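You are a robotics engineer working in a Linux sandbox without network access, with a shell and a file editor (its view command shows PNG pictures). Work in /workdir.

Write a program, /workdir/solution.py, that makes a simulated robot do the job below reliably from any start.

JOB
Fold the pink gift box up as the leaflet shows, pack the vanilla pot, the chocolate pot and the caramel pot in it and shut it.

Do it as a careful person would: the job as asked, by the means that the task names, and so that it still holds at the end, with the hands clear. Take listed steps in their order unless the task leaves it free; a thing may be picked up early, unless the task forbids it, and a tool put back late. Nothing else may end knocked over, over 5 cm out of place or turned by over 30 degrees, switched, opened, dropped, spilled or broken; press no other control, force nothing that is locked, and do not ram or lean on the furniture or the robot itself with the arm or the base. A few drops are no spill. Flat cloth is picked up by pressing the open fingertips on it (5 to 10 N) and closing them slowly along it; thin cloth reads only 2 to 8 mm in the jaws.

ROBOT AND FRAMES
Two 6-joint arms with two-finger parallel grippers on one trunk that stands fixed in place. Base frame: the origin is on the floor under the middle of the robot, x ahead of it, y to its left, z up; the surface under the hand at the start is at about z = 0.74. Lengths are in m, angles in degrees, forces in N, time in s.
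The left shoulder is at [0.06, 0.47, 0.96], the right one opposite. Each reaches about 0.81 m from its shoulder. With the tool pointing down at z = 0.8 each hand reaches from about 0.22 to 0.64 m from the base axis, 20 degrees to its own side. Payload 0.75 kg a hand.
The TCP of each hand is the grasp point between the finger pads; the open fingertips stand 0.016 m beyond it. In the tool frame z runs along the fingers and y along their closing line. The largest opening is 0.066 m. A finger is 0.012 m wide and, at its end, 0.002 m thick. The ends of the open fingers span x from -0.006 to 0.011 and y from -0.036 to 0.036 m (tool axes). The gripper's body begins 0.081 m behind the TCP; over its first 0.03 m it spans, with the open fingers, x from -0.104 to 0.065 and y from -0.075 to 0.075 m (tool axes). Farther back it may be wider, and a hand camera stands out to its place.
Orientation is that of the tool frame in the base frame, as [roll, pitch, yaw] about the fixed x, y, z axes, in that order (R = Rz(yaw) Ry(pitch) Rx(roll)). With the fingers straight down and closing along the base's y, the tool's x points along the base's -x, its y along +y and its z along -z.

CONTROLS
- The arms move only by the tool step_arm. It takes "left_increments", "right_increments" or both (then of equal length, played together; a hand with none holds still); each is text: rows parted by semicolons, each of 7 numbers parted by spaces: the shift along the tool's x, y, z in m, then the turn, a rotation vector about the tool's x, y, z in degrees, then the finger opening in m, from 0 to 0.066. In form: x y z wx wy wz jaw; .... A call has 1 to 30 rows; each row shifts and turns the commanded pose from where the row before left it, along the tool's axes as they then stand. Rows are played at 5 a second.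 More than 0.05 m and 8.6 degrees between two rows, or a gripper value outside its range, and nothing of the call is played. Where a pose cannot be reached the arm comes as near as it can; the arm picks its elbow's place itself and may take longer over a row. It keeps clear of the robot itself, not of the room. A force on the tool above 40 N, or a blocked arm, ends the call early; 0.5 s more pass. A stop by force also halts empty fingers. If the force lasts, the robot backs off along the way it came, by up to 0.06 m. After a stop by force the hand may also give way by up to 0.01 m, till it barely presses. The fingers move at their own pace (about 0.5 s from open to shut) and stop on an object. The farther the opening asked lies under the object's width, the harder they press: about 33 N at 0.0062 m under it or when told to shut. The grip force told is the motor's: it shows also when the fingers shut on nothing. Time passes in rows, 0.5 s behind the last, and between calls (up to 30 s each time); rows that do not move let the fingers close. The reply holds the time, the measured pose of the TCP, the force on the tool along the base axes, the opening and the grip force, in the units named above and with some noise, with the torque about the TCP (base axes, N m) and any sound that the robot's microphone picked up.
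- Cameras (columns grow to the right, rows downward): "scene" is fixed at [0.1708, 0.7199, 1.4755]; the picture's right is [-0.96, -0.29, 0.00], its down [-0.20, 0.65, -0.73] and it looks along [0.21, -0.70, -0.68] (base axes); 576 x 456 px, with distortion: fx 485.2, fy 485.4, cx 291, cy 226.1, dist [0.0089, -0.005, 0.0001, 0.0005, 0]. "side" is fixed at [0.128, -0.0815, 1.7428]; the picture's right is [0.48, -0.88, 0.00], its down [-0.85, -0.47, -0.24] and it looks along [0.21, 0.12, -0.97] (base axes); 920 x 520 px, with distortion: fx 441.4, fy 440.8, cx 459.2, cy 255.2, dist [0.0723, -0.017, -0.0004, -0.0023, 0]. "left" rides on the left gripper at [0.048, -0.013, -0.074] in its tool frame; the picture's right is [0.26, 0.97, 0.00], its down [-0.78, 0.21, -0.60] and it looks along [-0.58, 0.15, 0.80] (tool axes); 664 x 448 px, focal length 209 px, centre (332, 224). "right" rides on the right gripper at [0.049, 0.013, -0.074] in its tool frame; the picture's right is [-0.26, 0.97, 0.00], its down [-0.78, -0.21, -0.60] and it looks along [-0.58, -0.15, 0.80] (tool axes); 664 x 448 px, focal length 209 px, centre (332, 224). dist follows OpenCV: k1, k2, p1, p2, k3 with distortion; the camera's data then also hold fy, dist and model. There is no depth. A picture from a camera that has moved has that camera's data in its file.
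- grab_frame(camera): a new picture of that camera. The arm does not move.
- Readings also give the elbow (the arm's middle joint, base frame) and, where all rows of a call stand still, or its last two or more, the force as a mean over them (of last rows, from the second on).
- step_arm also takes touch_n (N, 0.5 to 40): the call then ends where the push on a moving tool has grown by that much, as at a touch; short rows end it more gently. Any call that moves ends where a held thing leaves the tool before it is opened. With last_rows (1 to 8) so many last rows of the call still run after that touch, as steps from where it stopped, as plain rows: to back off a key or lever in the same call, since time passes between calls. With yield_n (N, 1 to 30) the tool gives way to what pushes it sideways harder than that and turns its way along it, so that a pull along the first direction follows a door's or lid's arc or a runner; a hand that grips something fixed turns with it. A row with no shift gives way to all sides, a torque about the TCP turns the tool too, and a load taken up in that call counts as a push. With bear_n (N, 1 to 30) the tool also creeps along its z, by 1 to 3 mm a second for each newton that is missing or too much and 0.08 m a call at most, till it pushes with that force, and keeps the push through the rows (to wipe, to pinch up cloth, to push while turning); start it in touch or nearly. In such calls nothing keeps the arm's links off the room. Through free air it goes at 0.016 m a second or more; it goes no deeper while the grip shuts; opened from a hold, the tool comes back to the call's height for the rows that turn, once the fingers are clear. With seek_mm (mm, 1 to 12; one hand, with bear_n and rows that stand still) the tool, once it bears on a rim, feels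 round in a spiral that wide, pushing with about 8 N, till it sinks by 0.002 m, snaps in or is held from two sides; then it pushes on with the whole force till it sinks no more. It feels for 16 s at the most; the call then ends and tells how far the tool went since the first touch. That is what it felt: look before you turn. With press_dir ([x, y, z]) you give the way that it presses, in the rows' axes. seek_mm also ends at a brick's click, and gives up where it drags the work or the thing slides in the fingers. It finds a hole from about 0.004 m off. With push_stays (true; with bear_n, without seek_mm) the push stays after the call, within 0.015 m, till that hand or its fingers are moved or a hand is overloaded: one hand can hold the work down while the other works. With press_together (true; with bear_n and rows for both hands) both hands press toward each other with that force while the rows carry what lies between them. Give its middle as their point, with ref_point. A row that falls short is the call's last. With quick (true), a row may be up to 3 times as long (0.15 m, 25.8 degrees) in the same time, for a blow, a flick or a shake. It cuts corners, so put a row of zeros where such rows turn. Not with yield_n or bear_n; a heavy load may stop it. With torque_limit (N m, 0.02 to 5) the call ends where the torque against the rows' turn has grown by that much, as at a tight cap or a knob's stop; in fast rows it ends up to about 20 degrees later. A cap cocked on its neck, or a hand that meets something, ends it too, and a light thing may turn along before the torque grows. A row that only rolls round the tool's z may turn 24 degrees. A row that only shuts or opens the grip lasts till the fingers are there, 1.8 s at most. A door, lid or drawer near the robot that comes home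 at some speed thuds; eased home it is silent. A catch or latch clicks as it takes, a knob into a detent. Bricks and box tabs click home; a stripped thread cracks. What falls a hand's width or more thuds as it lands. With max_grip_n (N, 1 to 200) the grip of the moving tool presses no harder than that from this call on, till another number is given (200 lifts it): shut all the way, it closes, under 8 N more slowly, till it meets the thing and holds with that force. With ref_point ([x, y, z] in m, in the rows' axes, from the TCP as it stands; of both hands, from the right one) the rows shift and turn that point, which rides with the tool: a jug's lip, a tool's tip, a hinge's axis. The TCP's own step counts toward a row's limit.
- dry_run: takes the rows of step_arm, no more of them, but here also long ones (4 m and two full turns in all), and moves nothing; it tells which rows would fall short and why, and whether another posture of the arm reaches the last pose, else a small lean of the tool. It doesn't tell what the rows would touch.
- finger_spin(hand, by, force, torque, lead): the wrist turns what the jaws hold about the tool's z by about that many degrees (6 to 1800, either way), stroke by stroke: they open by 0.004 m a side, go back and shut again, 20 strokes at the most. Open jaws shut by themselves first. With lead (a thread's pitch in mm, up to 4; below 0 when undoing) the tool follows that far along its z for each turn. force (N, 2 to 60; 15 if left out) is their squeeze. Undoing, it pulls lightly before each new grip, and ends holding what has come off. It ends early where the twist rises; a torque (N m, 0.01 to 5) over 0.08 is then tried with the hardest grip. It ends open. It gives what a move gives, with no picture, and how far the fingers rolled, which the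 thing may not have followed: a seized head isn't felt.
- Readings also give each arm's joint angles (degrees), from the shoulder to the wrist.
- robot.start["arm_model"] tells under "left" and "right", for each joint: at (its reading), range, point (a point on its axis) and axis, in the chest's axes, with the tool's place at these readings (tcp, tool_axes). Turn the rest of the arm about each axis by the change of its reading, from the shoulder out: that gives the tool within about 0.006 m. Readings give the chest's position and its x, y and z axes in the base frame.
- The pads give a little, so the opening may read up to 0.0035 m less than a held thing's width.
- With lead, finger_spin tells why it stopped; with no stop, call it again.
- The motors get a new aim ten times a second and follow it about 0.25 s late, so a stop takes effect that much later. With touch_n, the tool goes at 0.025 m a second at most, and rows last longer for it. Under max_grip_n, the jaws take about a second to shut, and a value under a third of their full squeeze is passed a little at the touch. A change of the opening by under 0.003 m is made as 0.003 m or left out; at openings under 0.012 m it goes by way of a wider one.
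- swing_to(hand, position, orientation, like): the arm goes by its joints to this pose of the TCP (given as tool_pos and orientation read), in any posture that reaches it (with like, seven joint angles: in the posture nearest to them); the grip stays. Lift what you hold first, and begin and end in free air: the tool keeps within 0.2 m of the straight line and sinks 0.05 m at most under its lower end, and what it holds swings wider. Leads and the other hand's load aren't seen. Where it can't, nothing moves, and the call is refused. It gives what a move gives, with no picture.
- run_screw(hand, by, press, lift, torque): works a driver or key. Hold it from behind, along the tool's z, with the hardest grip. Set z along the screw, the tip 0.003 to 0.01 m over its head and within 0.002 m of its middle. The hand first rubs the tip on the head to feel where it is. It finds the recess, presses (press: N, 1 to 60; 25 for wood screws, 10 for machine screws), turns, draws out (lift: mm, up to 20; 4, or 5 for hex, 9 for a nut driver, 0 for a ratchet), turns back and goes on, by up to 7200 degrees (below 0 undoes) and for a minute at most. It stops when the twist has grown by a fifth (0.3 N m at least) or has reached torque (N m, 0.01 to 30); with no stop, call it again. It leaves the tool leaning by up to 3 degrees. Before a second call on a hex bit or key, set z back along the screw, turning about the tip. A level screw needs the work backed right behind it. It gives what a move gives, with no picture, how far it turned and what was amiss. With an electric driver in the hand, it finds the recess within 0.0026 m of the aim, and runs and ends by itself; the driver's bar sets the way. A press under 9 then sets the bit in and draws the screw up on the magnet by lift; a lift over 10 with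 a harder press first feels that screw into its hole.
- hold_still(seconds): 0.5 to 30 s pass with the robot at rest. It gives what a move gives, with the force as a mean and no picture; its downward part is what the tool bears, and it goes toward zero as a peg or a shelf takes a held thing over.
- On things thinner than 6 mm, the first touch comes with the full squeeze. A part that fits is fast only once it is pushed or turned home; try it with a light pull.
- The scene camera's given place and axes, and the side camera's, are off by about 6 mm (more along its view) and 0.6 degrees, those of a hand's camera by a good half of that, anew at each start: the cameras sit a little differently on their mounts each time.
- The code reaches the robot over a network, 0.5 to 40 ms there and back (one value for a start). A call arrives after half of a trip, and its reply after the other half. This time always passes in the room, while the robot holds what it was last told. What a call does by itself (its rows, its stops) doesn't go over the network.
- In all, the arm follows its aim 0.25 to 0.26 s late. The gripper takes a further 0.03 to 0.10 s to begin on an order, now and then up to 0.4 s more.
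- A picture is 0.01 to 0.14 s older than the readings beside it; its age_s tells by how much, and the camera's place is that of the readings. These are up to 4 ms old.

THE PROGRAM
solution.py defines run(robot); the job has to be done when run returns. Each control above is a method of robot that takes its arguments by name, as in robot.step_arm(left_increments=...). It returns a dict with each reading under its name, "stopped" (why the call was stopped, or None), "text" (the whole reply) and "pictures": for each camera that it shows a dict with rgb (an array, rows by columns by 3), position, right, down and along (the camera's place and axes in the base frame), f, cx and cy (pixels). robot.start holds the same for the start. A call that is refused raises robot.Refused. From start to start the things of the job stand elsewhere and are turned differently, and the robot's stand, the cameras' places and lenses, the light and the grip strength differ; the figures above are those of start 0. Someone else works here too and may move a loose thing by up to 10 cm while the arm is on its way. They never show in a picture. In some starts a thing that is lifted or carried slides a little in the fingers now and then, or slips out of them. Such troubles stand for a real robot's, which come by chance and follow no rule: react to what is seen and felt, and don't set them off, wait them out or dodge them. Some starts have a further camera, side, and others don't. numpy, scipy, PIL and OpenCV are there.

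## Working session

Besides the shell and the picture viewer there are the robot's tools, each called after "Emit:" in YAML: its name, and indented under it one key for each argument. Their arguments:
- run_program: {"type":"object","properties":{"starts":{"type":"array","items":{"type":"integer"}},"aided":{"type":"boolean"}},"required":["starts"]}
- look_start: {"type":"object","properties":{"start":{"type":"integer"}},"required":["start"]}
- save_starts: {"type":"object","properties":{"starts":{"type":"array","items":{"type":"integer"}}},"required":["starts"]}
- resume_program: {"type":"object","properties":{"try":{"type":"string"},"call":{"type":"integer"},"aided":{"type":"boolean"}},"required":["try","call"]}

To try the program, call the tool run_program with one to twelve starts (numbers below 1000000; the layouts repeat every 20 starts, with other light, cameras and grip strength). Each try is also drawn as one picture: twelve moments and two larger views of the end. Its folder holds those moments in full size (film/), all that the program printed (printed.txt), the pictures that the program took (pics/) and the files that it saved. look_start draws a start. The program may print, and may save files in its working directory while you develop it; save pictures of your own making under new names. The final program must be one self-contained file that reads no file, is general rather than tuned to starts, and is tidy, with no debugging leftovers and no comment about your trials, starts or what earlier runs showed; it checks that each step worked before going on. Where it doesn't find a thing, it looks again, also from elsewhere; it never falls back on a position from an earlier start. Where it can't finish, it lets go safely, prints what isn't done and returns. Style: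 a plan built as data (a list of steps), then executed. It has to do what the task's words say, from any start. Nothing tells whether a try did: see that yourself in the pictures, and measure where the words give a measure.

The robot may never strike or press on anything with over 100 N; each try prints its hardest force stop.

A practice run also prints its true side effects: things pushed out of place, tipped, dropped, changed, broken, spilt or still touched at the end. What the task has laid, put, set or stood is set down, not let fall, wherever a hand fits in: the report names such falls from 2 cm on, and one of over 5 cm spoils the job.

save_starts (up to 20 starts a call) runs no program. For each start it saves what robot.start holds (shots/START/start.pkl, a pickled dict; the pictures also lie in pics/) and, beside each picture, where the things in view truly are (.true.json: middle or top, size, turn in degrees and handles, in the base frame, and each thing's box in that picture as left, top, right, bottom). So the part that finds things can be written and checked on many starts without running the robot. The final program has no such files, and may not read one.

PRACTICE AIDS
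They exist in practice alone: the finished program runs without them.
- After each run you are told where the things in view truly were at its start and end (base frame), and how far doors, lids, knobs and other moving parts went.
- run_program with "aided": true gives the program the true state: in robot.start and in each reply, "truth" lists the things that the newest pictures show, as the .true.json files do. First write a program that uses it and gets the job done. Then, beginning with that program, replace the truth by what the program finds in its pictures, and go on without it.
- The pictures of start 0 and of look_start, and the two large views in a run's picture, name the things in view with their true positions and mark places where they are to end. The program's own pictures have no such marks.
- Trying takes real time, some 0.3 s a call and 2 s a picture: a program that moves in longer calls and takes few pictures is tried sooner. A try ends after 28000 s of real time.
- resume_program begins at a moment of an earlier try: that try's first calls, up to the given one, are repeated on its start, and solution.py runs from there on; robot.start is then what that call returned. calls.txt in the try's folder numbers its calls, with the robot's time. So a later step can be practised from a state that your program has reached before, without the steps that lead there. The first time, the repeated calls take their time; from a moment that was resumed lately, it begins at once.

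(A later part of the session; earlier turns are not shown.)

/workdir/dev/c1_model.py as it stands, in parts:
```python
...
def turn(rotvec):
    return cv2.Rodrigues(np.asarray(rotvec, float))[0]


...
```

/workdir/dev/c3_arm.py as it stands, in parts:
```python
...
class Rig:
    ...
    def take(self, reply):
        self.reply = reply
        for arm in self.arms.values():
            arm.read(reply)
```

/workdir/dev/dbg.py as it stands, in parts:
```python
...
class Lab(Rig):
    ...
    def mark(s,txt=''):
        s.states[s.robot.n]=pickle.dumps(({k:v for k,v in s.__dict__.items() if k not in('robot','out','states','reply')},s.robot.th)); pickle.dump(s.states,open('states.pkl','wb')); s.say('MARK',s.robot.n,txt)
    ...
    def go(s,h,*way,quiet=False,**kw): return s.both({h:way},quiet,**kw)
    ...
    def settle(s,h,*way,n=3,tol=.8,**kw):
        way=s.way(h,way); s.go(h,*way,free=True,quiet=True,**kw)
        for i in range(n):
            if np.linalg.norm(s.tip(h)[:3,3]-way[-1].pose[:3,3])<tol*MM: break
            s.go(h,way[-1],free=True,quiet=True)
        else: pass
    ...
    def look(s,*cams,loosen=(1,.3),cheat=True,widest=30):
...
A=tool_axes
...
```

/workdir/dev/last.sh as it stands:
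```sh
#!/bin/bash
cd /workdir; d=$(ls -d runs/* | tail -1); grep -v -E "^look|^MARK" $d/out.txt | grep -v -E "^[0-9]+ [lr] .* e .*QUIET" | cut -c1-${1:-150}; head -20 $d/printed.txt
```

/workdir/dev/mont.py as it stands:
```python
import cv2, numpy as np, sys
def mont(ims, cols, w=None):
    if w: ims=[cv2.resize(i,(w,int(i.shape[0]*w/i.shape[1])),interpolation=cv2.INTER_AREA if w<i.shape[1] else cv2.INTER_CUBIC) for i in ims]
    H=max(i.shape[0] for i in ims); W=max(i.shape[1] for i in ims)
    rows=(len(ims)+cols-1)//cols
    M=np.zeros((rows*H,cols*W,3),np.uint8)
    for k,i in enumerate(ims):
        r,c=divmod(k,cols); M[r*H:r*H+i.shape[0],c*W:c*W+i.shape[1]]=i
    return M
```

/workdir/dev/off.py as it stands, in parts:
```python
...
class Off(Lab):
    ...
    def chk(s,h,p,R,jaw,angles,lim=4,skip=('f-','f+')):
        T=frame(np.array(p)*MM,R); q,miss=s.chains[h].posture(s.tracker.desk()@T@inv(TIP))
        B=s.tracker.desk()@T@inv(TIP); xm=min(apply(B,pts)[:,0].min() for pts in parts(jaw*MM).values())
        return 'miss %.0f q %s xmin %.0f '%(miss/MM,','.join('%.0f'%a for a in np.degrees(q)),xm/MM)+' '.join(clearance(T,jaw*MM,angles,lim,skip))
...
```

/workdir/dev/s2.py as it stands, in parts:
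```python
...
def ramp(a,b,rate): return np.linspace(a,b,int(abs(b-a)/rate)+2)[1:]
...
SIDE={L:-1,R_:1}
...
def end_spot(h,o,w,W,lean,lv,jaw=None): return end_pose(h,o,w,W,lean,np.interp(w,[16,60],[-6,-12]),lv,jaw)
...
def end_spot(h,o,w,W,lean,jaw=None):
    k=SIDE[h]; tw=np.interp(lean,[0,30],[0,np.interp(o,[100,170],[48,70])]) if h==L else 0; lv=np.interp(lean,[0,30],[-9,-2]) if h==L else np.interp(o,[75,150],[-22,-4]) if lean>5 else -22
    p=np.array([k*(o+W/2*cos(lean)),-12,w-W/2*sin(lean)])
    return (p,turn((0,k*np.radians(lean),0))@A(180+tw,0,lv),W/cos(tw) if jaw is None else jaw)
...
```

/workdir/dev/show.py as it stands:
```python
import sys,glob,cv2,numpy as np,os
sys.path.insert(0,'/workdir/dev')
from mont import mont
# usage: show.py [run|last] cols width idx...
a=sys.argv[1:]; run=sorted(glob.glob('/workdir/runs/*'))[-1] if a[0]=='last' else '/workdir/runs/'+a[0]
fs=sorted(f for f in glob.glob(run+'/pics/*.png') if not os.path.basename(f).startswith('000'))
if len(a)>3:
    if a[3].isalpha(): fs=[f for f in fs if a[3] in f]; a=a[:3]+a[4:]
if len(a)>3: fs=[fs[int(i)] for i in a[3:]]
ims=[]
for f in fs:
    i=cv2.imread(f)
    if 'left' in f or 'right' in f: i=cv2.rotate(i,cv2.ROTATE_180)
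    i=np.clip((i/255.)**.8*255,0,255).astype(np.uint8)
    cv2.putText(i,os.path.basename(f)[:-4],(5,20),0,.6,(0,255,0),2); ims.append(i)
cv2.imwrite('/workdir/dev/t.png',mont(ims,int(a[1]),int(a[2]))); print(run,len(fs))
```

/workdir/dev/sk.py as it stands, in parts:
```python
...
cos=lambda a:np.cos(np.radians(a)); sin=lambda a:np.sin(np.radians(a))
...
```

Emit:
resume_program:
  try: "038_start6"
  call: 194
  aided: true

```text
start 6: the program ran to its end; ended at 477 s after 23 calls; force stops 0; side effects: gift box is still touched; picture: runs/039_start6/film.png
truly, at the start (base frame, m): pink gift box middle [0.35, 0.163, 0.741], turned -108.0 degrees; vanilla pot middle [0.341, -0.184, 0.771], turned -87.0 degrees; pink gift box inside top [0.354, 0.161, 0.742], turned -108.0 degrees; chocolate pot middle [0.428, -0.161, 0.771], turned -75.0 degrees; caramel pot middle [0.515, -0.138, 0.771], turned -63.0 degrees; pink gift box front wall middle [0.275, 0.187, 0.741], turned to 0.0 degrees (shut 90.0, open 0.0); pink gift box back wall middle [0.425, 0.138, 0.741], turned to -0.0 degrees (shut 90.0, open 0.0); pink gift box right outer wall middle [0.308, 0.035, 0.741], turned to -0.0 degrees (shut 90.0, open 0.0); pink gift box right front ear middle [0.237, 0.068, 0.741], turned to -0.0 degrees (shut 90.0, open 0.0); pink gift box right back ear middle [0.384, 0.019, 0.741], turned to 0.0 degrees (shut 90.0, open 0.0); pink gift box right wall top middle [0.299, 0.007, 0.741], turned to -0.0 degrees (shut 90.0, open 0.0); pot board middle [0.428, -0.161, 0.745], turned -75.0 degrees; pink gift box right inner wall middle [0.289, -0.022, 0.741], turned to -0.0 degrees (shut 90.0, open 0.0); pink gift box lid middle [0.499, 0.113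, 0.741], turned to -0.0 degrees (shut 90.0, open 0.0); pink gift box left outer wall middle [0.392, 0.29, 0.741], turned to -0.0 degrees (shut 90.0, open 0.0); pink gift box right lid wing middle [0.463, 0.001, 0.741], turned to 0.0 degrees (shut 90.0, open 0.0)
truly, at the end (base frame, m): pink gift box middle [0.361, 0.172, 0.741], turned -96.0 degrees; vanilla pot middle [0.341, -0.184, 0.771], turned -87.0 degrees; pink gift box inside top [0.365, 0.171, 0.742], turned -96.0 degrees; chocolate pot middle [0.428, -0.161, 0.771], turned -75.0 degrees; caramel pot middle [0.515, -0.138, 0.771], turned -63.0 degrees; pink gift box right outer wall middle [0.348, 0.038, 0.741], turned to 0.0 degrees (shut 90.0, open 0.0); pink gift box right front ear middle [0.288, 0.053, 0.765], turned to 0.0 degrees (shut 90.0, open 0.0); pink gift box right back ear middle [0.409, 0.04, 0.765], turned to 0.3 degrees (shut 90.0, open 0.0); pink gift box right wall top middle [0.345, 0.008, 0.741], turned to 0.3 degrees (shut 90.0, open 0.0); pink gift box left front ear middle [0.331, 0.283, 0.774], turned to 79.7 degrees (shut 90.0, open 0.0); pink gift box front wall middle [0.3, 0.178, 0.766], turned to 66.9 degrees (shut 90.0, open 0.0); pink gift box back wall middle [0.423, 0.165, 0.767], turned to 67.5 degrees (shut 90.0, open 0.0); pink gift box left lid wing middle [0.459, 0.279, 0.842], turned to 19.0 degrees (shut 90.0, open 0.0); pink gift box left back ear middle [0.413, 0.274, 0.774], turned to 80.4 degrees (shut 90.0, open 0.0); pink gift box right inner wall middle [0.342, -0.019, 0.753], turned to 24.9 degrees (shut 90.0, open 0.0); pink gift box left outer wall middle [0.375, 0.305, 0.741], turned to 0.1 degrees (shut 90.0, open 0.0)
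truly, parts that move: pink gift box front wall turns from 90 (shut) to 0 (open) degrees: 0 at the start, 0 to 77.7 on the way, 66.9 at the end; pink gift box back wall turns from 90 (shut) to 0 (open) degrees: -0 at the start, -0 to 78.6 on the way, 67.5 at the end; pink gift box right outer wall turns from 90 (shut) to 0 (open) degrees: -0 at the start, -0 to 0.1 on the way, 0 at the end; pink gift box right front ear turns from 90 (shut) to 0 (open) degrees: -0 at the start, -0 to -0 on the way, 0 at the end; pink gift box right back ear turns from 90 (shut) to 0 (open) degrees: 0 at the start, 0 to 0.4 on the way, 0.3 at the end; pink gift box right wall top turns from 90 (shut) to 0 (open) degrees: -0 at the start, -0 to 0.3 on the way, 0.3 at the end; pink gift box right inner wall turns from 90 (shut) to 0 (open) degrees: -0 at the start, -0 to 24.9 on the way, 24.9 at the end; pink gift box lid turns from 90 (shut) to 0 (open) degrees: -0 at the start, -0.2 to -0 on the way, -0.2 at the end
```

```bash
cd /workdir; dev/last.sh
```

```text
201 l -217,-12,8 e -2.0,1.0,0.1 F -4,5,-4 j0.0/22 | 361,172,741 -96 t0 B=68 F=66 lbe=80 li=26 lt=1 ri=25
202 l -208,-12,24 e -0.6,-1.5,0.1 F -1,2,-3 j0.0/22 | 361,172,741 -96 t0 B=68 F=66 lbe=80 li=42 lt=4 ri=25
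203 l -196,-12,38 e 0.3,1.1,-0.0 F -0,-2,-5 j0.0/22 | 361,172,741 -96 t0 B=68 F=66 lbe=80 li=52 lo=1 lt=9 ri=25
204 l -178,-12,52 e 0.1,-0.2,-0.1 F -1,2,-5 j0.0/22 | 361,172,741 -96 t0 B=68 F=66 lbe=80 li=62 lo=7 lt=12 ri=25
205 l -155,-12,60 e -0.1,1.3,0.2 F -1,-1,-5 j0.0/22 | 361,172,741 -96 t0 B=68 F=66 lbe=80 li=82 lo=12 lt=12 lw=19
206 l -132,-12,66 e 1.8,-0.3,1.3 F 1,-0,-4 j0.0/22 | 361,172,741 -96 t0 B=68 F=66 lbe=80 li=43 lt=-1 lw=19
207 l -118,-12,67 e -0.4,1.1,-0.1 F -0,-4,2 j32.0/0 | 361,172,741 -96 t0 B=68 F=66 lbe=80 li=43 lt=-1 lw=19
208 l -106,-12,63 e -0.5,-0.1,0.1 F -1,-0,2 j51.0/0 | 361,172,741 -96 t0 B=68 F=66 lbe=80 li=43 lt=-1 lw=19
209 l -94,-12,58 e 1.0,0.1,0.5 F -2,-3,4 j57.1/0 | 361,172,741 -96 t0 B=68 F=66 lbe=80 li=43 lt=-1 lw=19
210 l -90,-12,50 e 0.6,-0.4,-0.0 F 0,0,-4 j42.2/0 | 361,172,741 -96 t0 B=68 F=66 lbe=80 li=43 lt=-1 lw=19
211 l -91,-12,39 e 0.9,-0.8,-0.1 F -2,-4,2 j36.0/0 | 361,172,741 -96 t0 B=68 F=67 lbe=80 li=43 lt=-1 lw=19
212 l -95,-12,24 e 0.1,1.1,1.7 F 0,1,3 j26.9/0 | 361,172,741 -96 t0 B=68 F=67 lbe=80 li=43 lt=-1 ri=25
213 l -99,-12,16 e 0.3,-0.2,-0.8 F -0,-1,1 j18.0/0 | 361,172,741 -96 t0 B=68 F=67 lbe=80 li=43 lt=-1 ri=25
214 l -103,-12,14 e 2.1,-0.2,0.0 F 3,3,0 j1.0/28 | 361,172,741 -96 t0 B=68 F=67 lbe=80 li=43 lt=-1 ri=25
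215 l -103,-12,110 e -1.3,-0.8,-0.9 F -0,1,-4 j23.8/0 | 361,172,741 -96 t0 B=68 F=67 lbe=80 lw=19 ri=25
```

```bash
cd /workdir; cat >> dev/s2.py <<'E'
END_PATH=[(213,8,0,33),(207,22,0,33),(200,35,0,33),(192,46,0,33),(182,56,0,33),(171,65,0,33),(158,72,0,33),(147,76,0,33),(137,78,0,33),(127,78,0,34),(117,76,0,35),(105,71,0,36),(105,71,60,38),(94,66,44,37),(76,67,45,30),(66,53,43,15),(72,34,35,0),(85,22,22,0)]
def close_end(b,h):
    p,R,W=end_spot(h,228,8,0,33)
    b.go(h,(p+(0,0,110),R,0),far=True,free=True,quiet=True); b.look(h,loosen=(2,1))
    b.settle(h,(p+(0,0,15),R,0),n=0); b.settle(h,(p,R,0),n=1)
    for i,P in enumerate(END_PATH):
        if not b.go(h,end_spot(h,*P),step=.006,swing=4,free=i<12): return
        if i==10: b.mark()
    b.mark()
    b.go(h,end_spot(h,94,18,13,0),end_spot(h,100,18,6,0,0),end_spot(h,100,18,6,0,0),end_spot(h,100,18,6,0,0))
    b.go(h,end_spot(h,100,18,6,0,24),end_spot(h,100,110,6,0,24))
E
cat > dev/last.sh <<'E'
#!/bin/bash
cd /workdir; d=$(ls -d runs/* | tail -1); grep -v -E "^look" $d/out.txt | sed -E 's/ (ri|lw|rw)=[0-9-]+//g' | cut -c1-${1:-150}; head -20 $d/printed.txt
E
```

```text
(no output)
```

Emit:
resume_program:
  try: "038_start6"
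  call: 194
  aided: true

```text
start 6: the program crashed; ended at 469 s after 18 calls; force stops 0; side effects: gift box is still touched; gift box left inner is still touched; picture: runs/040_start6/film.png
truly, at the start (base frame, m): pink gift box middle [0.35, 0.163, 0.741], turned -108.0 degrees; vanilla pot middle [0.341, -0.184, 0.771], turned -87.0 degrees; pink gift box inside top [0.354, 0.161, 0.742], turned -108.0 degrees; chocolate pot middle [0.428, -0.161, 0.771], turned -75.0 degrees; caramel pot middle [0.515, -0.138, 0.771], turned -63.0 degrees; pink gift box front wall middle [0.275, 0.187, 0.741], turned to 0.0 degrees (shut 90.0, open 0.0); pink gift box back wall middle [0.425, 0.138, 0.741], turned to -0.0 degrees (shut 90.0, open 0.0); pink gift box right outer wall middle [0.308, 0.035, 0.741], turned to -0.0 degrees (shut 90.0, open 0.0); pink gift box right front ear middle [0.237, 0.068, 0.741], turned to -0.0 degrees (shut 90.0, open 0.0); pink gift box right back ear middle [0.384, 0.019, 0.741], turned to 0.0 degrees (shut 90.0, open 0.0); pink gift box right wall top middle [0.299, 0.007, 0.741], turned to -0.0 degrees (shut 90.0, open 0.0); pot board middle [0.428, -0.161, 0.745], turned -75.0 degrees; pink gift box right inner wall middle [0.289, -0.022, 0.741], turned to -0.0 degrees (shut 90.0, open 0.0); pink gift box lid middle [0.499, 0.113, 0.741], turned to -0.0 degrees (shut 90.0, open 0.0); pink gift box left outer wall middle [0.392, 0.29, 0.741], turned to -0.0 degrees (shut 90.0, open 0.0); pink gift box right lid wing middle [0.463, 0.001, 0.741], turned to 0.0 degrees (shut 90.0, open 0.0)
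truly, at the end (base frame, m): pink gift box middle [0.361, 0.172, 0.741], turned -96.0 degrees; vanilla pot middle [0.341, -0.184, 0.771], turned -87.0 degrees; pink gift box inside top [0.365, 0.171, 0.742], turned -96.0 degrees; chocolate pot middle [0.428, -0.161, 0.771], turned -75.0 degrees; caramel pot middle [0.515, -0.138, 0.771], turned -63.0 degrees; pink gift box left inner wall middle [0.372, 0.281, 0.808], turned to 77.8 degrees (shut 90.0, open 0.0); pink gift box left wall top middle [0.375, 0.304, 0.793], turned to 12.4 degrees (shut 90.0, open 0.0); pink gift box left front ear middle [0.331, 0.283, 0.774], turned to 79.7 degrees (shut 90.0, open 0.0); pink gift box left outer wall middle [0.373, 0.29, 0.766], turned to 61.5 degrees (shut 90.0, open 0.0); pink gift box right outer wall middle [0.348, 0.038, 0.741], turned to 0.0 degrees (shut 90.0, open 0.0); pink gift box left back ear middle [0.413, 0.274, 0.774], turned to 80.4 degrees (shut 90.0, open 0.0); pink gift box right front ear middle [0.287, 0.053, 0.765], turned to 0.0 degrees (shut 90.0, open 0.0); pink gift box right back ear middle [0.409, 0.04, 0.765], turned to 0.3 degrees (shut 90.0, open 0.0); pink gift box right wall top middle [0.345, 0.008, 0.741], turned to 0.3 degrees (shut 90.0, open 0.0); pink gift box front wall middle [0.299, 0.178, 0.766], turned to 65.9 degrees (shut 90.0, open 0.0); pink gift box back wall middle [0.423, 0.165, 0.767], turned to 67.5 degrees (shut 90.0, open 0.0)
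truly, parts that move: pink gift box front wall turns from 90 (shut) to 0 (open) degrees: 0 at the start, 0 to 65.9 on the way, 65.9 at the end; pink gift box back wall turns from 90 (shut) to 0 (open) degrees: -0 at the start, -0 to 67.6 on the way, 67.5 at the end; pink gift box right outer wall turns from 90 (shut) to 0 (open) degrees: -0 at the start, -0 to -0 on the way, 0 at the end; pink gift box right front ear turns from 90 (shut) to 0 (open) degrees: -0 at the start, -0 to -0 on the way, 0 at the end; pink gift box right back ear turns from 90 (shut) to 0 (open) degrees: 0 at the start, 0 to 0.3 on the way, 0.3 at the end; pink gift box right wall top turns from 90 (shut) to 0 (open) degrees: -0 at the start, -0 to 0.3 on the way, 0.3 at the end; pink gift box right inner wall turns from 90 (shut) to 0 (open) degrees: -0 at the start, -0 to 24.9 on the way, 24.9 at the end; pink gift box lid turns from 90 (shut) to 0 (open) degrees: -0 at the start, -0.2 to -0 on the way, -0.2 at the end
Traceback (most recent call last):
  File "solution.py", line 5, in run
    close_end(b,L); b.mark()
    ~~~~~~~~~^^^^^
  File "/workdir/dev/s2.py", line 163, in close_end
    if not b.go(h,end_spot(h,*P),step=.006,swing=4,free=i<12): return
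           ~~~~^^^^^^^^^^^^^^^^^^^^^^^^^^^^^^^^^^^^^^^^^^^^^^
  File "/workdir/dev/dbg.py", line 48, in go
    def go(s,h,*way,quiet=False,**kw): return s.both({h:way},quiet,**kw)
                                              ~~~~~~^^^^^^^^^^^^^^^^^^^^
  File "/workdir/dev/dbg.py", line 50, in both
    W={h:s.way(h,w) for h,w in ways.items()}; ok=s.move(W,**kw)
                                                 ~~~~~~^^^^^^^^
  File "/workdir/dev/c3_arm.py", line 170, in move
    self.take(self.robot.step_arm(**rows, **options))
              ~~~~~~~~~~~~~~~~~~~^^^^^^^^^^^^^^^^^^^
  File "/workdir/dev/dbg.py", line 21, in g
    def g(**kw): r=f(**kw); s.n+=1; s.note(r); return r
                   ~^^^^^^
Refused: 0.092521 is not a number from 0 to 0.066
```

```bash
cd /workdir; dev/last.sh
```

```text
200 l -213,-12,8 e -5.1,-0.1,-0.1 F -5,4,-3 j0.0/22 | 361,172,741 -96 t0 B=68 F=66 lfe=80 li=25
201 l -207,-12,22 e -1.0,-0.0,1.1 F -4,4,-4 j0.0/22 | 361,172,741 -96 t0 B=68 F=66 lfe=80 li=41 lt=3
202 l -200,-12,35 e 2.0,-0.1,-0.8 F -2,5,-5 j0.0/22 | 361,172,741 -96 t0 B=68 F=66 lbe=80 lfe=80 li=48 lo=2 lt=8
203 l -192,-12,46 e 0.4,-0.8,-0.0 F -1,6,-4 j0.0/22 | 361,172,741 -96 t0 B=68 F=66 lbe=80 lfe=80 li=50 lo=7 lt=8
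204 l -182,-12,56 e 0.4,-2.5,-2.4 F -1,3,-5 j0.0/22 | 361,172,741 -96 t0 B=68 F=66 lbe=80 lfe=80 li=54 lo=12 lt=10
205 l -171,-12,65 e -0.1,-0.7,-0.3 F -2,5,-3 j0.0/22 | 361,172,741 -96 t0 B=68 F=66 lbe=80 lfe=80 li=54 lo=21 lt=11
206 l -158,-12,72 e 0.8,-0.2,1.1 F -2,3,-4 j0.0/22 | 361,172,741 -96 t0 B=68 F=66 lbe=80 lfe=80 li=54 lo=31 lt=11
207 l -147,-12,76 e -1.1,2.1,0.9 F -1,-1,-4 j0.0/22 | 361,172,741 -96 t0 B=68 F=66 lbe=80 lfe=80 li=54 lo=38 lt=11
208 l -137,-12,78 e -0.2,0.9,0.1 F -0,3,-3 j0.0/22 | 361,172,741 -96 t0 B=68 F=66 lbe=80 lfe=80 li=54 lo=46 lt=11
209 l -127,-12,78 e 0.4,1.2,0.4 F -2,4,0 j0.0/22 | 361,172,741 -96 t0 B=68 F=66 lbe=80 lfe=80 li=57 lo=52 lt=11
210 l -117,-12,76 e -0.5,-0.3,0.1 F -1,2,4 j0.0/22 | 361,172,741 -96 t0 B=68 F=66 lbe=80 lfe=80 li=64 lo=56 lt=12
MARK 210 
211 l -105,-12,71 e 0.9,-0.5,-0.5 F -1,-3,4 j0.0/22 | 361,172,741 -96 t0 B=68 F=66 lbe=80 lfe=80 li=78 lo=61 lt=12
Traceback (most recent call last):
  File "solution.py", line 5, in run
    close_end(b,L); b.mark()
    ~~~~~~~~~^^^^^
  File "/workdir/dev/s2.py", line 163, in close_end
    if not b.go(h,end_spot(h,*P),step=.006,swing=4,free=i<12): return
           ~~~~^^^^^^^^^^^^^^^^^^^^^^^^^^^^^^^^^^^^^^^^^^^^^^
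  File "/workdir/dev/dbg.py", line 48, in go
    def go(s,h,*way,quiet=False,**kw): return s.both({h:way},quiet,**kw)
                                              ~~~~~~^^^^^^^^^^^^^^^^^^^^
  File "/workdir/dev/dbg.py", line 50, in both
    W={h:s.way(h,w) for h,w in ways.items()}; ok=s.move(W,**kw)
                                                 ~~~~~~^^^^^^^^
  File "/workdir/dev/c3_arm.py", line 170, in move
    self.take(self.robot.step_arm(**rows, **options))
              ~~~~~~~~~~~~~~~~~~~^^^^^^^^^^^^^^^^^^^
```

```bash
cd /workdir; cat >> dev/s2.py <<'E'
def end_spot(h,o,w,W,lean,jaw=None):
    k=SIDE[h]; lv=np.interp(lean,[0,30],[-9,0]) if h==L else np.interp(o,[75,150],[-22,-4]) if lean>5 else -22
    p=np.array([k*(o+W/2*cos(lean)),-12,w-W/2*sin(lean)])
    return (p,turn((0,k*np.radians(lean),0))@A(0 if h==L else 180,0,lv),W if jaw is None else jaw)
E
cat > dev/t1.py <<'E'
import sys; sys.path.insert(0,'/workdir/dev')
from off import *
from s2 import *
b=Off('038',194)
for B in (68,78):
  ang={'back':B,'front':B,'left wing':19,'left back ear':85,'left front ear':85,'right inner':25}
  for P in END_PATH[6:]+[(100,18,6,0)]:
    p,R,W=end_spot(L,*P); print(B,P,b.chk(L,p,R,W,ang))
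E
python dev/t1.py
```

```text
68 (158, 72, 0, 33) miss 0 q 4,16,127,46,49,-37 xmin 304 
68 (147, 76, 0, 33) miss 0 q 6,15,127,47,48,-35 xmin 303 
68 (137, 78, 0, 33) miss 0 q 8,15,127,47,48,-33 xmin 302 
68 (127, 78, 0, 34) miss 0 q 9,15,127,49,48,-34 xmin 302 
68 (117, 76, 0, 35) miss 0 q 10,16,127,51,47,-35 xmin 301 
68 (105, 71, 0, 36) miss 0 q 12,17,127,54,46,-36 xmin 300 
68 (105, 71, 60, 38) miss 0 q 6,21,128,57,47,-45 xmin 302 
68 (94, 66, 44, 37) miss 0 q 10,20,127,57,45,-42 xmin 301 
68 (76, 67, 45, 30) miss 0 q 17,18,126,49,41,-28 xmin 298 
68 (66, 53, 43, 15) miss 0 q 28,16,125,24,31,3 xmin 287 f+/lfe -0
68 (72, 34, 35, 0) miss 0 q 37,19,124,-9,31,40 xmin 276 f+/lfe -1
68 (85, 22, 22, 0) miss 0 q 36,20,125,-10,28,39 xmin 277 f+/lfe -1
68 (100, 18, 6, 0) miss 0 q 35,20,125,-10,27,38 xmin 277 f+/lfe -2
78 (158, 72, 0, 33) miss 0 q 4,16,127,46,49,-37 xmin 304 
78 (147, 76, 0, 33) miss 0 q 6,15,127,47,48,-35 xmin 303 
78 (137, 78, 0, 33) miss 0 q 8,15,127,47,48,-33 xmin 302 
78 (127, 78, 0, 34) miss 0 q 9,15,127,49,48,-34 xmin 302 
78 (117, 76, 0, 35) miss 0 q 10,16,127,51,47,-35 xmin 301 
78 (105, 71, 0, 36) miss 0 q 12,17,127,54,46,-36 xmin 300 
78 (105, 71, 60, 38) miss 0 q 6,21,128,57,47,-45 xmin 302 
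78 (94, 66, 44, 37) miss 0 q 10,20,127,57,45,-42 xmin 301 
78 (76, 67, 45, 30) miss 0 q 17,18,126,49,41,-28 xmin 298 
78 (66, 53, 43, 15) miss 0 q 28,16,125,24,31,3 xmin 287 f+/lfe -1 d405/T -0
78 (72, 34, 35, 0) miss 0 q 37,19,124,-9,31,40 xmin 276 f+/lfe -1 d405/L 4 d405/lw 3
78 (85, 22, 22, 0) miss 0 q 36,20,125,-10,28,39 xmin 277 f+/lfe -1 d405/L 1 d405/lw -2
78 (100, 18, 6, 0) miss 0 q 35,20,125,-10,27,38 xmin 277 f+/lfe -2 d405/L 1 d405/lw -5
```

Emit:
resume_program:
  try: "038_start6"
  call: 194
  aided: true

```text
start 6: the program ran to its end; ended at 475 s after 27 calls; force stops 0; side effects: gift box is still touched; picture: runs/041_start6/film.png
truly, at the start (base frame, m): pink gift box middle [0.35, 0.163, 0.741], turned -108.0 degrees; vanilla pot middle [0.341, -0.184, 0.771], turned -87.0 degrees; pink gift box inside top [0.354, 0.161, 0.742], turned -108.0 degrees; chocolate pot middle [0.428, -0.161, 0.771], turned -75.0 degrees; caramel pot middle [0.515, -0.138, 0.771], turned -63.0 degrees; pink gift box front wall middle [0.275, 0.187, 0.741], turned to 0.0 degrees (shut 90.0, open 0.0); pink gift box back wall middle [0.425, 0.138, 0.741], turned to -0.0 degrees (shut 90.0, open 0.0); pink gift box right outer wall middle [0.308, 0.035, 0.741], turned to -0.0 degrees (shut 90.0, open 0.0); pink gift box right front ear middle [0.237, 0.068, 0.741], turned to -0.0 degrees (shut 90.0, open 0.0); pink gift box right back ear middle [0.384, 0.019, 0.741], turned to 0.0 degrees (shut 90.0, open 0.0); pink gift box right wall top middle [0.299, 0.007, 0.741], turned to -0.0 degrees (shut 90.0, open 0.0); pot board middle [0.428, -0.161, 0.745], turned -75.0 degrees; pink gift box right inner wall middle [0.289, -0.022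, 0.741], turned to -0.0 degrees (shut 90.0, open 0.0); pink gift box lid middle [0.499, 0.113, 0.741], turned to -0.0 degrees (shut 90.0, open 0.0); pink gift box left outer wall middle [0.392, 0.29, 0.741], turned to -0.0 degrees (shut 90.0, open 0.0); pink gift box right lid wing middle [0.463, 0.001, 0.741], turned to 0.0 degrees (shut 90.0, open 0.0)
truly, at the end (base frame, m): pink gift box middle [0.359, 0.172, 0.741], turned -94.0 degrees; vanilla pot middle [0.341, -0.184, 0.771], turned -87.0 degrees; pink gift box inside top [0.363, 0.172, 0.742], turned -94.0 degrees; chocolate pot middle [0.428, -0.161, 0.771], turned -75.0 degrees; caramel pot middle [0.515, -0.138, 0.771], turned -63.0 degrees; pink gift box right outer wall middle [0.349, 0.038, 0.741], turned to 0.1 degrees (shut 90.0, open 0.0); pink gift box right front ear middle [0.29, 0.051, 0.766], turned to 0.0 degrees (shut 90.0, open 0.0); pink gift box right back ear middle [0.41, 0.042, 0.765], turned to 0.3 degrees (shut 90.0, open 0.0); pink gift box right wall top middle [0.346, 0.008, 0.741], turned to 0.3 degrees (shut 90.0, open 0.0); pink gift box front wall middle [0.3, 0.177, 0.767], turned to 72.0 degrees (shut 90.0, open 0.0); pink gift box left lid wing middle [0.454, 0.282, 0.842], turned to 19.0 degrees (shut 90.0, open 0.0); pink gift box back wall middle [0.421, 0.167, 0.767], turned to 67.4 degrees (shut 90.0, open 0.0); pink gift box left front ear middle [0.328, 0.288, 0.772], turned to 64.7 degrees (shut 90.0, open 0.0); pink gift box left back ear middle [0.408, 0.276, 0.774], turned to 80.4 degrees (shut 90.0, open 0.0); pink gift box right inner wall middle [0.344, -0.019, 0.753], turned to 24.9 degrees (shut 90.0, open 0.0); pink gift box left inner wall middle [0.373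, 0.353, 0.775], turned to 42.5 degrees (shut 90.0, open 0.0)
truly, parts that move: pink gift box front wall turns from 90 (shut) to 0 (open) degrees: 0 at the start, 0 to 83.8 on the way, 72 at the end; pink gift box back wall turns from 90 (shut) to 0 (open) degrees: -0 at the start, -0 to 67.6 on the way, 67.4 at the end; pink gift box right outer wall turns from 90 (shut) to 0 (open) degrees: -0 at the start, -0 to 0.1 on the way, 0.1 at the end; pink gift box right front ear turns from 90 (shut) to 0 (open) degrees: -0 at the start, -0 to -0 on the way, 0 at the end; pink gift box right back ear turns from 90 (shut) to 0 (open) degrees: 0 at the start, 0 to 0.3 on the way, 0.3 at the end; pink gift box right wall top turns from 90 (shut) to 0 (open) degrees: -0 at the start, -0 to 0.3 on the way, 0.3 at the end; pink gift box right inner wall turns from 90 (shut) to 0 (open) degrees: -0 at the start, -0 to 24.9 on the way, 24.9 at the end; pink gift box lid turns from 90 (shut) to 0 (open) degrees: -0 at the start, -0.2 to -0 on the way, -0.2 at the end
```

```bash
cd /workdir; dev/last.sh; python dev/show.py last 2 600 -2 -1
```

```text
200 l -213,-12,8 e -1.5,0.7,1.1 F -3,5,-3 j0.0/21 | 361,172,741 -96 t0 B=68 F=66 lfe=80 li=25
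201 l -207,-12,22 e -0.1,0.2,0.4 F -2,4,-5 j0.0/22 | 361,172,741 -96 t0 B=68 F=66 lfe=80 li=36 lt=4
202 l -200,-12,35 e 0.6,0.1,-0.5 F -1,5,-4 j0.0/22 | 361,172,741 -96 t0 B=68 F=66 lbe=80 lfe=80 li=41 lo=4 lt=6
203 l -192,-12,46 e -0.0,0.1,-0.5 F -0,5,-6 j0.0/22 | 361,172,741 -96 t0 B=68 F=66 lbe=80 lfe=80 li=44 lo=9 lt=7
204 l -182,-12,56 e -0.1,-1.3,-1.1 F -1,5,-5 j0.0/22 | 361,172,741 -96 t0 B=68 F=66 lbe=80 lfe=80 li=50 lo=11 lt=9
205 l -171,-12,65 e -0.5,0.0,-0.5 F -2,4,-4 j0.0/22 | 361,172,741 -96 t0 B=68 F=66 lbe=80 lfe=80 li=53 lo=17 lt=10
206 l -158,-12,72 e -0.7,0.3,0.7 F -2,5,-3 j0.0/23 | 361,172,741 -96 t0 B=68 F=66 lbe=80 lfe=80 li=56 lo=24 lt=12
207 l -147,-12,76 e -0.6,0.3,-0.0 F -2,1,-3 j0.0/23 | 361,172,741 -96 t0 B=68 F=66 lbe=80 lfe=80 li=61 lo=28 lt=13
208 l -137,-12,78 e 2.1,3.2,0.2 F -1,1,-4 j0.0/22 | 361,172,741 -96 t0 F=66 lbe=80 lfe=80 li=72 lo=31 lt=12
209 l -127,-12,78 e -0.7,2.5,1.8 F -1,4,2 j0.0/22 | 361,172,741 -96 t0 F=66 lbe=80 lfe=80 li=75 lo=34 lt=12
210 l -117,-12,76 e -0.4,-1.1,-1.1 F -1,1,3 j0.0/22 | 361,172,741 -96 t0 F=66 lbe=80 lfe=80 li=88 lo=33 lt=12
MARK 210 
211 l -105,-12,71 e 1.4,-1.2,-0.6 F 0,-5,3 j0.0/22 | 361,172,741 -96 t0 F=66 lbe=80 lfe=80 li=43 lo=11 lt=-1
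212 l -129,-12,53 e 0.9,-1.8,0.4 F 0,1,3 j59.8/0 | 361,172,741 -96 t0 B=68 F=66 lbe=80 lfe=80 li=43 lo=11 lt=-1
213 l -112,-12,53 e 1.2,-1.1,1.4 F -1,-0,-5 j43.9/0 | 361,172,741 -96 t0 B=68 F=66 lbe=80 lfe=80 li=43 lo=11 lt=-1
214 l -95,-12,56 e 0.8,-1.0,1.5 F -1,1,-4 j43.9/0 | 361,172,741 -96 t0 B=68 F=66 lbe=80 lfe=80 li=43 lo=11 lt=-1
215 l -87,-12,47 e 1.2,-1.6,1.2 F -1,1,-4 j43.9/0 | 361,172,741 -96 t0 B=68 F=65 lbe=80 lfe=80 li=43 lo=11 lt=-1
216 l -89,-12,34 e -0.5,0.3,1.7 F -3,-3,3 j34.7/1 | 361,172,741 -96 t0 B=68 F=68 lbe=80 lfe=76 li=43 lo=11 lt=-1
217 l -96,-12,22 e -3.8,7.2,4.7 F -1,7,10 j22.4/2 | 361,172,741 -96 t0 B=68 F=79 lbe=80 lfe=64 li=43 lo=11 lt=-1
MARK 217 
218 l -103,-12,18 e -2.1,8.5,6.1 F 1,8,5 j0.0/20 | 359,172,741 -94 t0 B=67 F=84 lbe=80 lfe=73 li=42 lo=11 lt=-1
219 l -103,-12,110 e 0.7,-0.5,0.3 F 0,0,-4 j24.1/0 | 359,172,741 -94 t0 B=67 F=72 lbe=80 lfe=65 li=42
MARK 219 
/workdir/runs/041_start6 2
```

```bash
cd /workdir; cat >> dev/s2.py <<'E'
def e2(a): return np.array([cos(a),sin(a)])
def inner_point(to,ab,r): return np.array([105.8,.75])+55.9*e2(to)+5*e2(to+5)+r*e2(ab)
def outer_tip(h,p,W,lean,jaw=None): return end_spot(h,*(np.array(p)-W*e2(-lean)),W,lean,jaw)
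def lift_end(b,h,top=80):
    p,R,W=outer_tip(h,(230,7),30,27)
    b.go(h,(p+(0,0,110),R,W),far=True,free=True,quiet=True); b.look(h,loosen=(2,1))
    b.settle(h,(p+(0,0,15),R,W),n=0); b.settle(h,(p,R,W),n=1)
    b.go(h,*[outer_tip(h,inner_point(np.interp(a,[25,63],[0,4]),a,54.3)-17*e2(63),30,27) for a in ramp(22,63,4)])
    g=inner_point(4,63,39)
    b.go(h,*[outer_tip(h,g,W,27) for W in (20,10,1)],end_spot(h,*g,0,27),end_spot(h,*g,0,27),max_grip_n=200)
    S=lambda to:end_spot(h,*inner_point(to,np.interp(to,[4,40,80],[63,75,90]),39),0,90-np.interp(to,[4,40,80],[63,75,90]))
    b.go(h,*[S(t) for t in ramp(4,45,4)]); b.go(h,*[S(t) for t in ramp(45,top,4)])
    b.take(b.robot.hold_still(seconds=8))
    p,R,W=S(48); b.go(h,*[S(t) for t in ramp(top,48,6)],(p,R,40),(p-40*R[:,2],R,40))
END_PATH=[(176,58,0,28),(160,64,10,32),(140,66,30,40),(122,64,48,45),(108,68,46,44),(92,69,44,40),(74,66,43,32),(66,53,43,15),(68,42,39,5),(73,33,34,0),(79,27,28,0),(85,22,22,0),(92,19,15,0)]
def close_end(b,h):
    p,R,W=end_spot(h,200,56,0,28)
    b.go(h,(p+(0,0,75),R,0),(p,R,0),free=True)
    for i,P in enumerate(END_PATH):
        if not b.go(h,end_spot(h,*P),step=.006,swing=4,free=i<7): return
        if i==6: b.mark(); b.look(h,'scene')
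    b.mark(); b.look(h)
    b.go(h,end_spot(h,100,18,6,0,0),end_spot(h,100,18,6,0,0),end_spot(h,100,18,6,0,0))
    b.go(h,end_spot(h,100,18,6,0,24),end_spot(h,100,110,6,0,24))
E
cat > solution.py <<'E'
import sys; sys.path.insert(0,'/workdir/dev')
from s2 import *
def run(robot):
    b=Lab(robot,('038',194))
    lift_end(b,L); b.mark()
    close_end(b,L); b.mark()
    b.look(L,'scene')
E
```

```text
(no output)
```

Emit:
resume_program:
  try: "038_start6"
  call: 194
  aided: true

```text
start 6: the program ran to its end; ended at 492 s after 28 calls; force stops 1, the hardest at 42 N; side effects: gift box is still touched; gift box left side is still touched; gift box left inner is still touched; picture: runs/042_start6/film.png
truly, at the start (base frame, m): pink gift box middle [0.35, 0.163, 0.741], turned -108.0 degrees; vanilla pot middle [0.341, -0.184, 0.771], turned -87.0 degrees; pink gift box inside top [0.354, 0.161, 0.742], turned -108.0 degrees; chocolate pot middle [0.428, -0.161, 0.771], turned -75.0 degrees; caramel pot middle [0.515, -0.138, 0.771], turned -63.0 degrees; pink gift box front wall middle [0.275, 0.187, 0.741], turned to 0.0 degrees (shut 90.0, open 0.0); pink gift box back wall middle [0.425, 0.138, 0.741], turned to -0.0 degrees (shut 90.0, open 0.0); pink gift box right outer wall middle [0.308, 0.035, 0.741], turned to -0.0 degrees (shut 90.0, open 0.0); pink gift box right front ear middle [0.237, 0.068, 0.741], turned to -0.0 degrees (shut 90.0, open 0.0); pink gift box right back ear middle [0.384, 0.019, 0.741], turned to 0.0 degrees (shut 90.0, open 0.0); pink gift box right wall top middle [0.299, 0.007, 0.741], turned to -0.0 degrees (shut 90.0, open 0.0); pot board middle [0.428, -0.161, 0.745], turned -75.0 degrees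; pink gift box right inner wall middle [0.289, -0.022, 0.741], turned to -0.0 degrees (shut 90.0, open 0.0); pink gift box lid middle [0.499, 0.113, 0.741], turned to -0.0 degrees (shut 90.0, open 0.0); pink gift box left outer wall middle [0.392, 0.29, 0.741], turned to -0.0 degrees (shut 90.0, open 0.0); pink gift box right lid wing middle [0.463, 0.001, 0.741], turned to 0.0 degrees (shut 90.0, open 0.0)
truly, at the end (base frame, m): pink gift box middle [0.362, 0.172, 0.741], turned -96.0 degrees; vanilla pot middle [0.341, -0.184, 0.771], turned -87.0 degrees; pink gift box inside top [0.366, 0.171, 0.742], turned -96.0 degrees; chocolate pot middle [0.428, -0.161, 0.771], turned -75.0 degrees; caramel pot middle [0.515, -0.138, 0.771], turned -63.0 degrees; pink gift box left wall top middle [0.369, 0.245, 0.79], turned to 28.8 degrees (shut 90.0, open 0.0); pink gift box left inner wall middle [0.367, 0.219, 0.779], turned to 54.9 degrees (shut 90.0, open 0.0); pink gift box left outer wall middle [0.371, 0.262, 0.765], turned to 122.0 degrees (shut 90.0, open 0.0); pink gift box left front ear middle [0.316, 0.26, 0.769], turned to 155.4 degrees (shut 90.0, open 0.0); pink gift box right outer wall middle [0.348, 0.039, 0.741], turned to 0.8 degrees (shut 90.0, open 0.0); pink gift box left back ear middle [0.422, 0.25, 0.769], turned to 153.5 degrees (shut 90.0, open 0.0); pink gift box right front ear middle [0.287, 0.053, 0.765], turned to 0.0 degrees (shut 90.0, open 0.0); pink gift box right back ear middle [0.41, 0.041, 0.765], turned to 0.3 degrees (shut 90.0, open 0.0); pink gift box right wall top middle [0.345, 0.008, 0.742], turned to 0.3 degrees (shut 90.0, open 0.0); pink gift box front wall middle [0.299, 0.178, 0.766], turned to 64.0 degrees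 (shut 90.0, open 0.0); pink gift box back wall middle [0.423, 0.166, 0.767], turned to 67.3 degrees (shut 90.0, open 0.0)
truly, parts that move: pink gift box front wall turns from 90 (shut) to 0 (open) degrees: 0 at the start, 0 to 71 on the way, 64 at the end; pink gift box back wall turns from 90 (shut) to 0 (open) degrees: -0 at the start, -0 to 70.9 on the way, 67.3 at the end; pink gift box right outer wall turns from 90 (shut) to 0 (open) degrees: -0 at the start, -0 to 0.8 on the way, 0.8 at the end; pink gift box right front ear turns from 90 (shut) to 0 (open) degrees: -0 at the start, -0 to -0 on the way, 0 at the end; pink gift box right back ear turns from 90 (shut) to 0 (open) degrees: 0 at the start, 0 to 0.3 on the way, 0.3 at the end; pink gift box right wall top turns from 90 (shut) to 0 (open) degrees: -0 at the start, -0 to 0.3 on the way, 0.3 at the end; pink gift box right inner wall turns from 90 (shut) to 0 (open) degrees: -0 at the start, -0 to 24.9 on the way, 24.9 at the end; pink gift box lid turns from 90 (shut) to 0 (open) degrees: -0 at the start, -0.2 to -0 on the way, -0.2 at the end
```

```bash
cd /workdir; dev/last.sh; python dev/show.py last 2 600 -5 -4 -3 -2
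```

```text
200 l -170,-12,45 e -1.7,-0.1,0.7 F -1,2,-4 j30.3/1 | 361,172,741 -96 t0 B=68 F=66 lbe=80 lfe=80 li=43 lo=8 lt=6
201 l -184,-12,40 e 3.3,-0.2,0.1 F 2,-2,1 j1.0/28 | 361,172,741 -96 t0 B=68 F=66 lbe=80 lfe=80 li=47 lo=8 lt=8
202 l -157,-12,82 e 3.3,-1.5,-1.7 F 1,-0,-9 j1.0/28 | 360,172,741 -95 t0 B=68 F=66 lbe=80 lfe=80 li=28 lo=46 lt=3
203 l -116,-12,100 e 0.1,-1.3,-1.8 F -3,-7,-2 j1.0/28 | 360,172,742 -95 t0 F=66 lbe=84 lfe=84 li=14 lo=77 lt=-1 ro=1
205 l -163,-16,123 e 1.3,2.4,0.9 F 1,-0,-5 j39.8/0 | 361,172,741 -96 t0 B=67 F=66 lfe=80 li=24 ro=1
MARK 205 
206 l -200,-12,56 e -0.9,1.8,0.0 F -1,2,2 j0.0/22 | 361,172,741 -96 t0 B=67 F=66 lfe=80 li=24 lo=42 ro=1
207 l -176,-12,58 e 1.0,-0.5,1.3 F -2,6,-4 j0.0/21 | 361,172,741 -96 t0 B=67 F=66 lbe=80 lfe=80 li=24 lo=42 ro=1
208 l -164,-12,61 e 0.1,1.7,0.9 F 1,-5,2 j9.9/0 | 361,172,741 -96 t0 B=67 F=66 lbe=80 lfe=80 li=26 lo=46 lt=1 ro=1
209 l -151,-12,56 e -0.6,0.8,-0.0 F 1,2,3 j29.9/0 | 361,172,741 -96 t0 B=67 F=66 lbe=80 lfe=80 li=30 lo=56 lt=2 ro=1
210 l -139,-12,47 e -0.8,0.2,0.3 F -0,-0,3 j47.9/0 | 361,172,741 -96 t0 B=67 F=66 lbe=81 lfe=81 li=30 lo=72 lt=3 ro=1
211 l -125,-12,52 e -0.5,0.5,0.2 F -1,4,-4 j44.9/0 | 361,172,741 -96 t0 B=67 F=66 lbe=86 lfe=86 li=30 lo=82 lt=3 ro=1
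212 l -109,-12,55 e -0.6,-1.2,-0.2 F -1,6,-5 j44.9/0 | 361,172,741 -96 t0 B=67 F=66 lbe=100 lfe=99 li=32 lo=94 lt=4 ro=1
213 l -92,-12,55 e 0.1,-1.2,0.1 F -1,-0,-3 j41.8/0 | 361,172,741 -96 t0 B=67 F=66 lbe=127 lfe=125 li=37 lo=106 lt=6 ro=1
MARK 213 
216 l -87,-12,47 e 2.8,-0.1,1.1 F 1,-1,-1 j42.2/1 | 361,172,741 -96 t0 B=65 F=66 lbe=141 lfe=141 li=56 lo=116 lt=13 ro=1
217 l -87,-12,40 e 7.1,-0.1,3.7 F 0,-5,10 j39.4/2 | 361,172,741 -96 t0 B=67 F=67 lbe=148 lfe=148 li=64 lo=120 lt=22 ro=1
218 l -90,-12,33 e 14.5,0.8,10.8 F -2,-13,25 j34.0/1 | 361,172,741 -96 t0 B=70 F=70 lbe=153 lfe=153 li=58 lo=122 lt=27 ro=1
219 l -93,-12,27 e 21.1,0.9,15.8 F 2,-13,36 j28.6/2 | 361,172,741 -96 t0 B=71 F=71 lbe=155 lfe=155 li=56 lo=123 lt=28 ro=1
STOP stopped in row 6 (left hand): the force on the tool passed its limit at 42 N (the readings are from after the 
220 l -96,-12,22 e 28.0,2.1,22.3 F -2,-1,6 j22.1/1 | 362,172,741 -96 t0 B=67 F=64 lbe=154 lfe=156 li=55 lo=122 lt=29 ro=1
MARK 220 
/workdir/runs/042_start6 4
```

```bash
cd /workdir; cat >> dev/s2.py <<'E'
END_PATH=[(170,74,0,25),(150,84,0,27),(130,90,0,30),(112,91,20,36),(96,87,45,44),(83,77,54,44),(74,66,46,34),(69,55,41,20),(69,44,39,8),(73,35,35,0),(79,28,29,0),(85,23,23,0),(92,20,16,0)]
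def close_end(b,h):
    p,R,W=end_spot(h,195,72,0,25)
    b.go(h,(p+(0,0,60),R,0),(p,R,0),free=True)
    for i,P in enumerate(END_PATH):
        if not b.go(h,end_spot(h,*P),step=.006,swing=4,free=i<7): return
        if i in(7,10): b.mark(); b.look(h,'scene')
    b.mark(); b.look(h)
    b.go(h,end_spot(h,100,18,6,0,0),end_spot(h,100,18,6,0,0),end_spot(h,100,18,6,0,0))
    b.go(h,end_spot(h,100,18,6,0,24),end_spot(h,100,110,6,0,24))
E
cat > solution.py <<'E'
import sys; sys.path.insert(0,'/workdir/dev')
from s2 import *
def run(robot):
    b=Lab(robot,('042',205))
    close_end(b,L); b.mark()
    b.look(L,'scene')
E
```

```text
(no output)
```

Emit:
resume_program:
  try: "042_start6"
  call: 205
  aided: true

```text
start 6: the program ran to its end; ended at 496 s after 23 calls; force stops 0; side effects: gift box is still touched; picture: runs/043_start6/film.png
truly, at the start (base frame, m): pink gift box middle [0.35, 0.163, 0.741], turned -108.0 degrees; vanilla pot middle [0.341, -0.184, 0.771], turned -87.0 degrees; pink gift box inside top [0.354, 0.161, 0.742], turned -108.0 degrees; chocolate pot middle [0.428, -0.161, 0.771], turned -75.0 degrees; caramel pot middle [0.515, -0.138, 0.771], turned -63.0 degrees; pink gift box front wall middle [0.275, 0.187, 0.741], turned to 0.0 degrees (shut 90.0, open 0.0); pink gift box back wall middle [0.425, 0.138, 0.741], turned to -0.0 degrees (shut 90.0, open 0.0); pink gift box right outer wall middle [0.308, 0.035, 0.741], turned to -0.0 degrees (shut 90.0, open 0.0); pink gift box right front ear middle [0.237, 0.068, 0.741], turned to -0.0 degrees (shut 90.0, open 0.0); pink gift box right back ear middle [0.384, 0.019, 0.741], turned to 0.0 degrees (shut 90.0, open 0.0); pink gift box right wall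 top middle [0.299, 0.007, 0.741], turned to -0.0 degrees (shut 90.0, open 0.0); pot board middle [0.428, -0.161, 0.745], turned -75.0 degrees; pink gift box right inner wall middle [0.289, -0.022, 0.741], turned to -0.0 degrees (shut 90.0, open 0.0); pink gift box lid middle [0.499, 0.113, 0.741], turned to -0.0 degrees (shut 90.0, open 0.0); pink gift box left outer wall middle [0.392, 0.29, 0.741], turned to -0.0 degrees (shut 90.0, open 0.0); pink gift box right lid wing middle [0.463, 0.001, 0.741], turned to 0.0 degrees (shut 90.0, open 0.0)
truly, at the end (base frame, m): pink gift box middle [0.361, 0.172, 0.741], turned -96.0 degrees; vanilla pot middle [0.341, -0.184, 0.771], turned -87.0 degrees; pink gift box inside top [0.365, 0.172, 0.742], turned -96.0 degrees; chocolate pot middle [0.428, -0.161, 0.771], turned -75.0 degrees; caramel pot middle [0.515, -0.138, 0.771], turned -63.0 degrees; pink gift box right outer wall middle [0.348, 0.039, 0.741], turned to 0.4 degrees (shut 90.0, open 0.0); pink gift box left inner wall middle [0.373, 0.295, 0.807], turned to 69.1 degrees (shut 90.0, open 0.0); pink gift box right front ear middle [0.287, 0.053, 0.765], turned to 0.0 degrees (shut 90.0, open 0.0); pink gift box right back ear middle [0.409, 0.041, 0.765], turned to 0.3 degrees (shut 90.0, open 0.0); pink gift box left wall top middle [0.375, 0.314, 0.787], turned to 17.3 degrees (shut 90.0, open 0.0); pink gift box right wall top middle [0.345, 0.009, 0.741], turned to 0.3 degrees (shut 90.0, open 0.0); pink gift box front wall middle [0.299, 0.178, 0.766], turned to 66.1 degrees (shut 90.0, open 0.0); pink gift box left front ear middle [0.33, 0.283, 0.774], turned to 79.8 degrees (shut 90.0, open 0.0); pink gift box back wall middle [0.422, 0.166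, 0.767], turned to 67.6 degrees (shut 90.0, open 0.0); pink gift box left lid wing middle [0.457, 0.281, 0.843], turned to 18.9 degrees (shut 90.0, open 0.0); pink gift box left outer wall middle [0.373, 0.295, 0.763], turned to 50.7 degrees (shut 90.0, open 0.0)
truly, parts that move: pink gift box front wall turns from 90 (shut) to 0 (open) degrees: 0 at the start, 0 to 66.1 on the way, 66.1 at the end; pink gift box back wall turns from 90 (shut) to 0 (open) degrees: -0 at the start, -0 to 67.6 on the way, 67.6 at the end; pink gift box right outer wall turns from 90 (shut) to 0 (open) degrees: -0 at the start, -0 to 0.8 on the way, 0.4 at the end; pink gift box right front ear turns from 90 (shut) to 0 (open) degrees: -0 at the start, -0 to -0 on the way, 0 at the end; pink gift box right back ear turns from 90 (shut) to 0 (open) degrees: 0 at the start, 0 to 0.3 on the way, 0.3 at the end; pink gift box right wall top turns from 90 (shut) to 0 (open) degrees: -0 at the start, -0 to 0.3 on the way, 0.3 at the end; pink gift box right inner wall turns from 90 (shut) to 0 (open) degrees: -0 at the start, -0 to 24.9 on the way, 24.9 at the end; pink gift box lid turns from 90 (shut) to 0 (open) degrees: -0 at the start, -0.2 to -0 on the way, -0.2 at the end
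```

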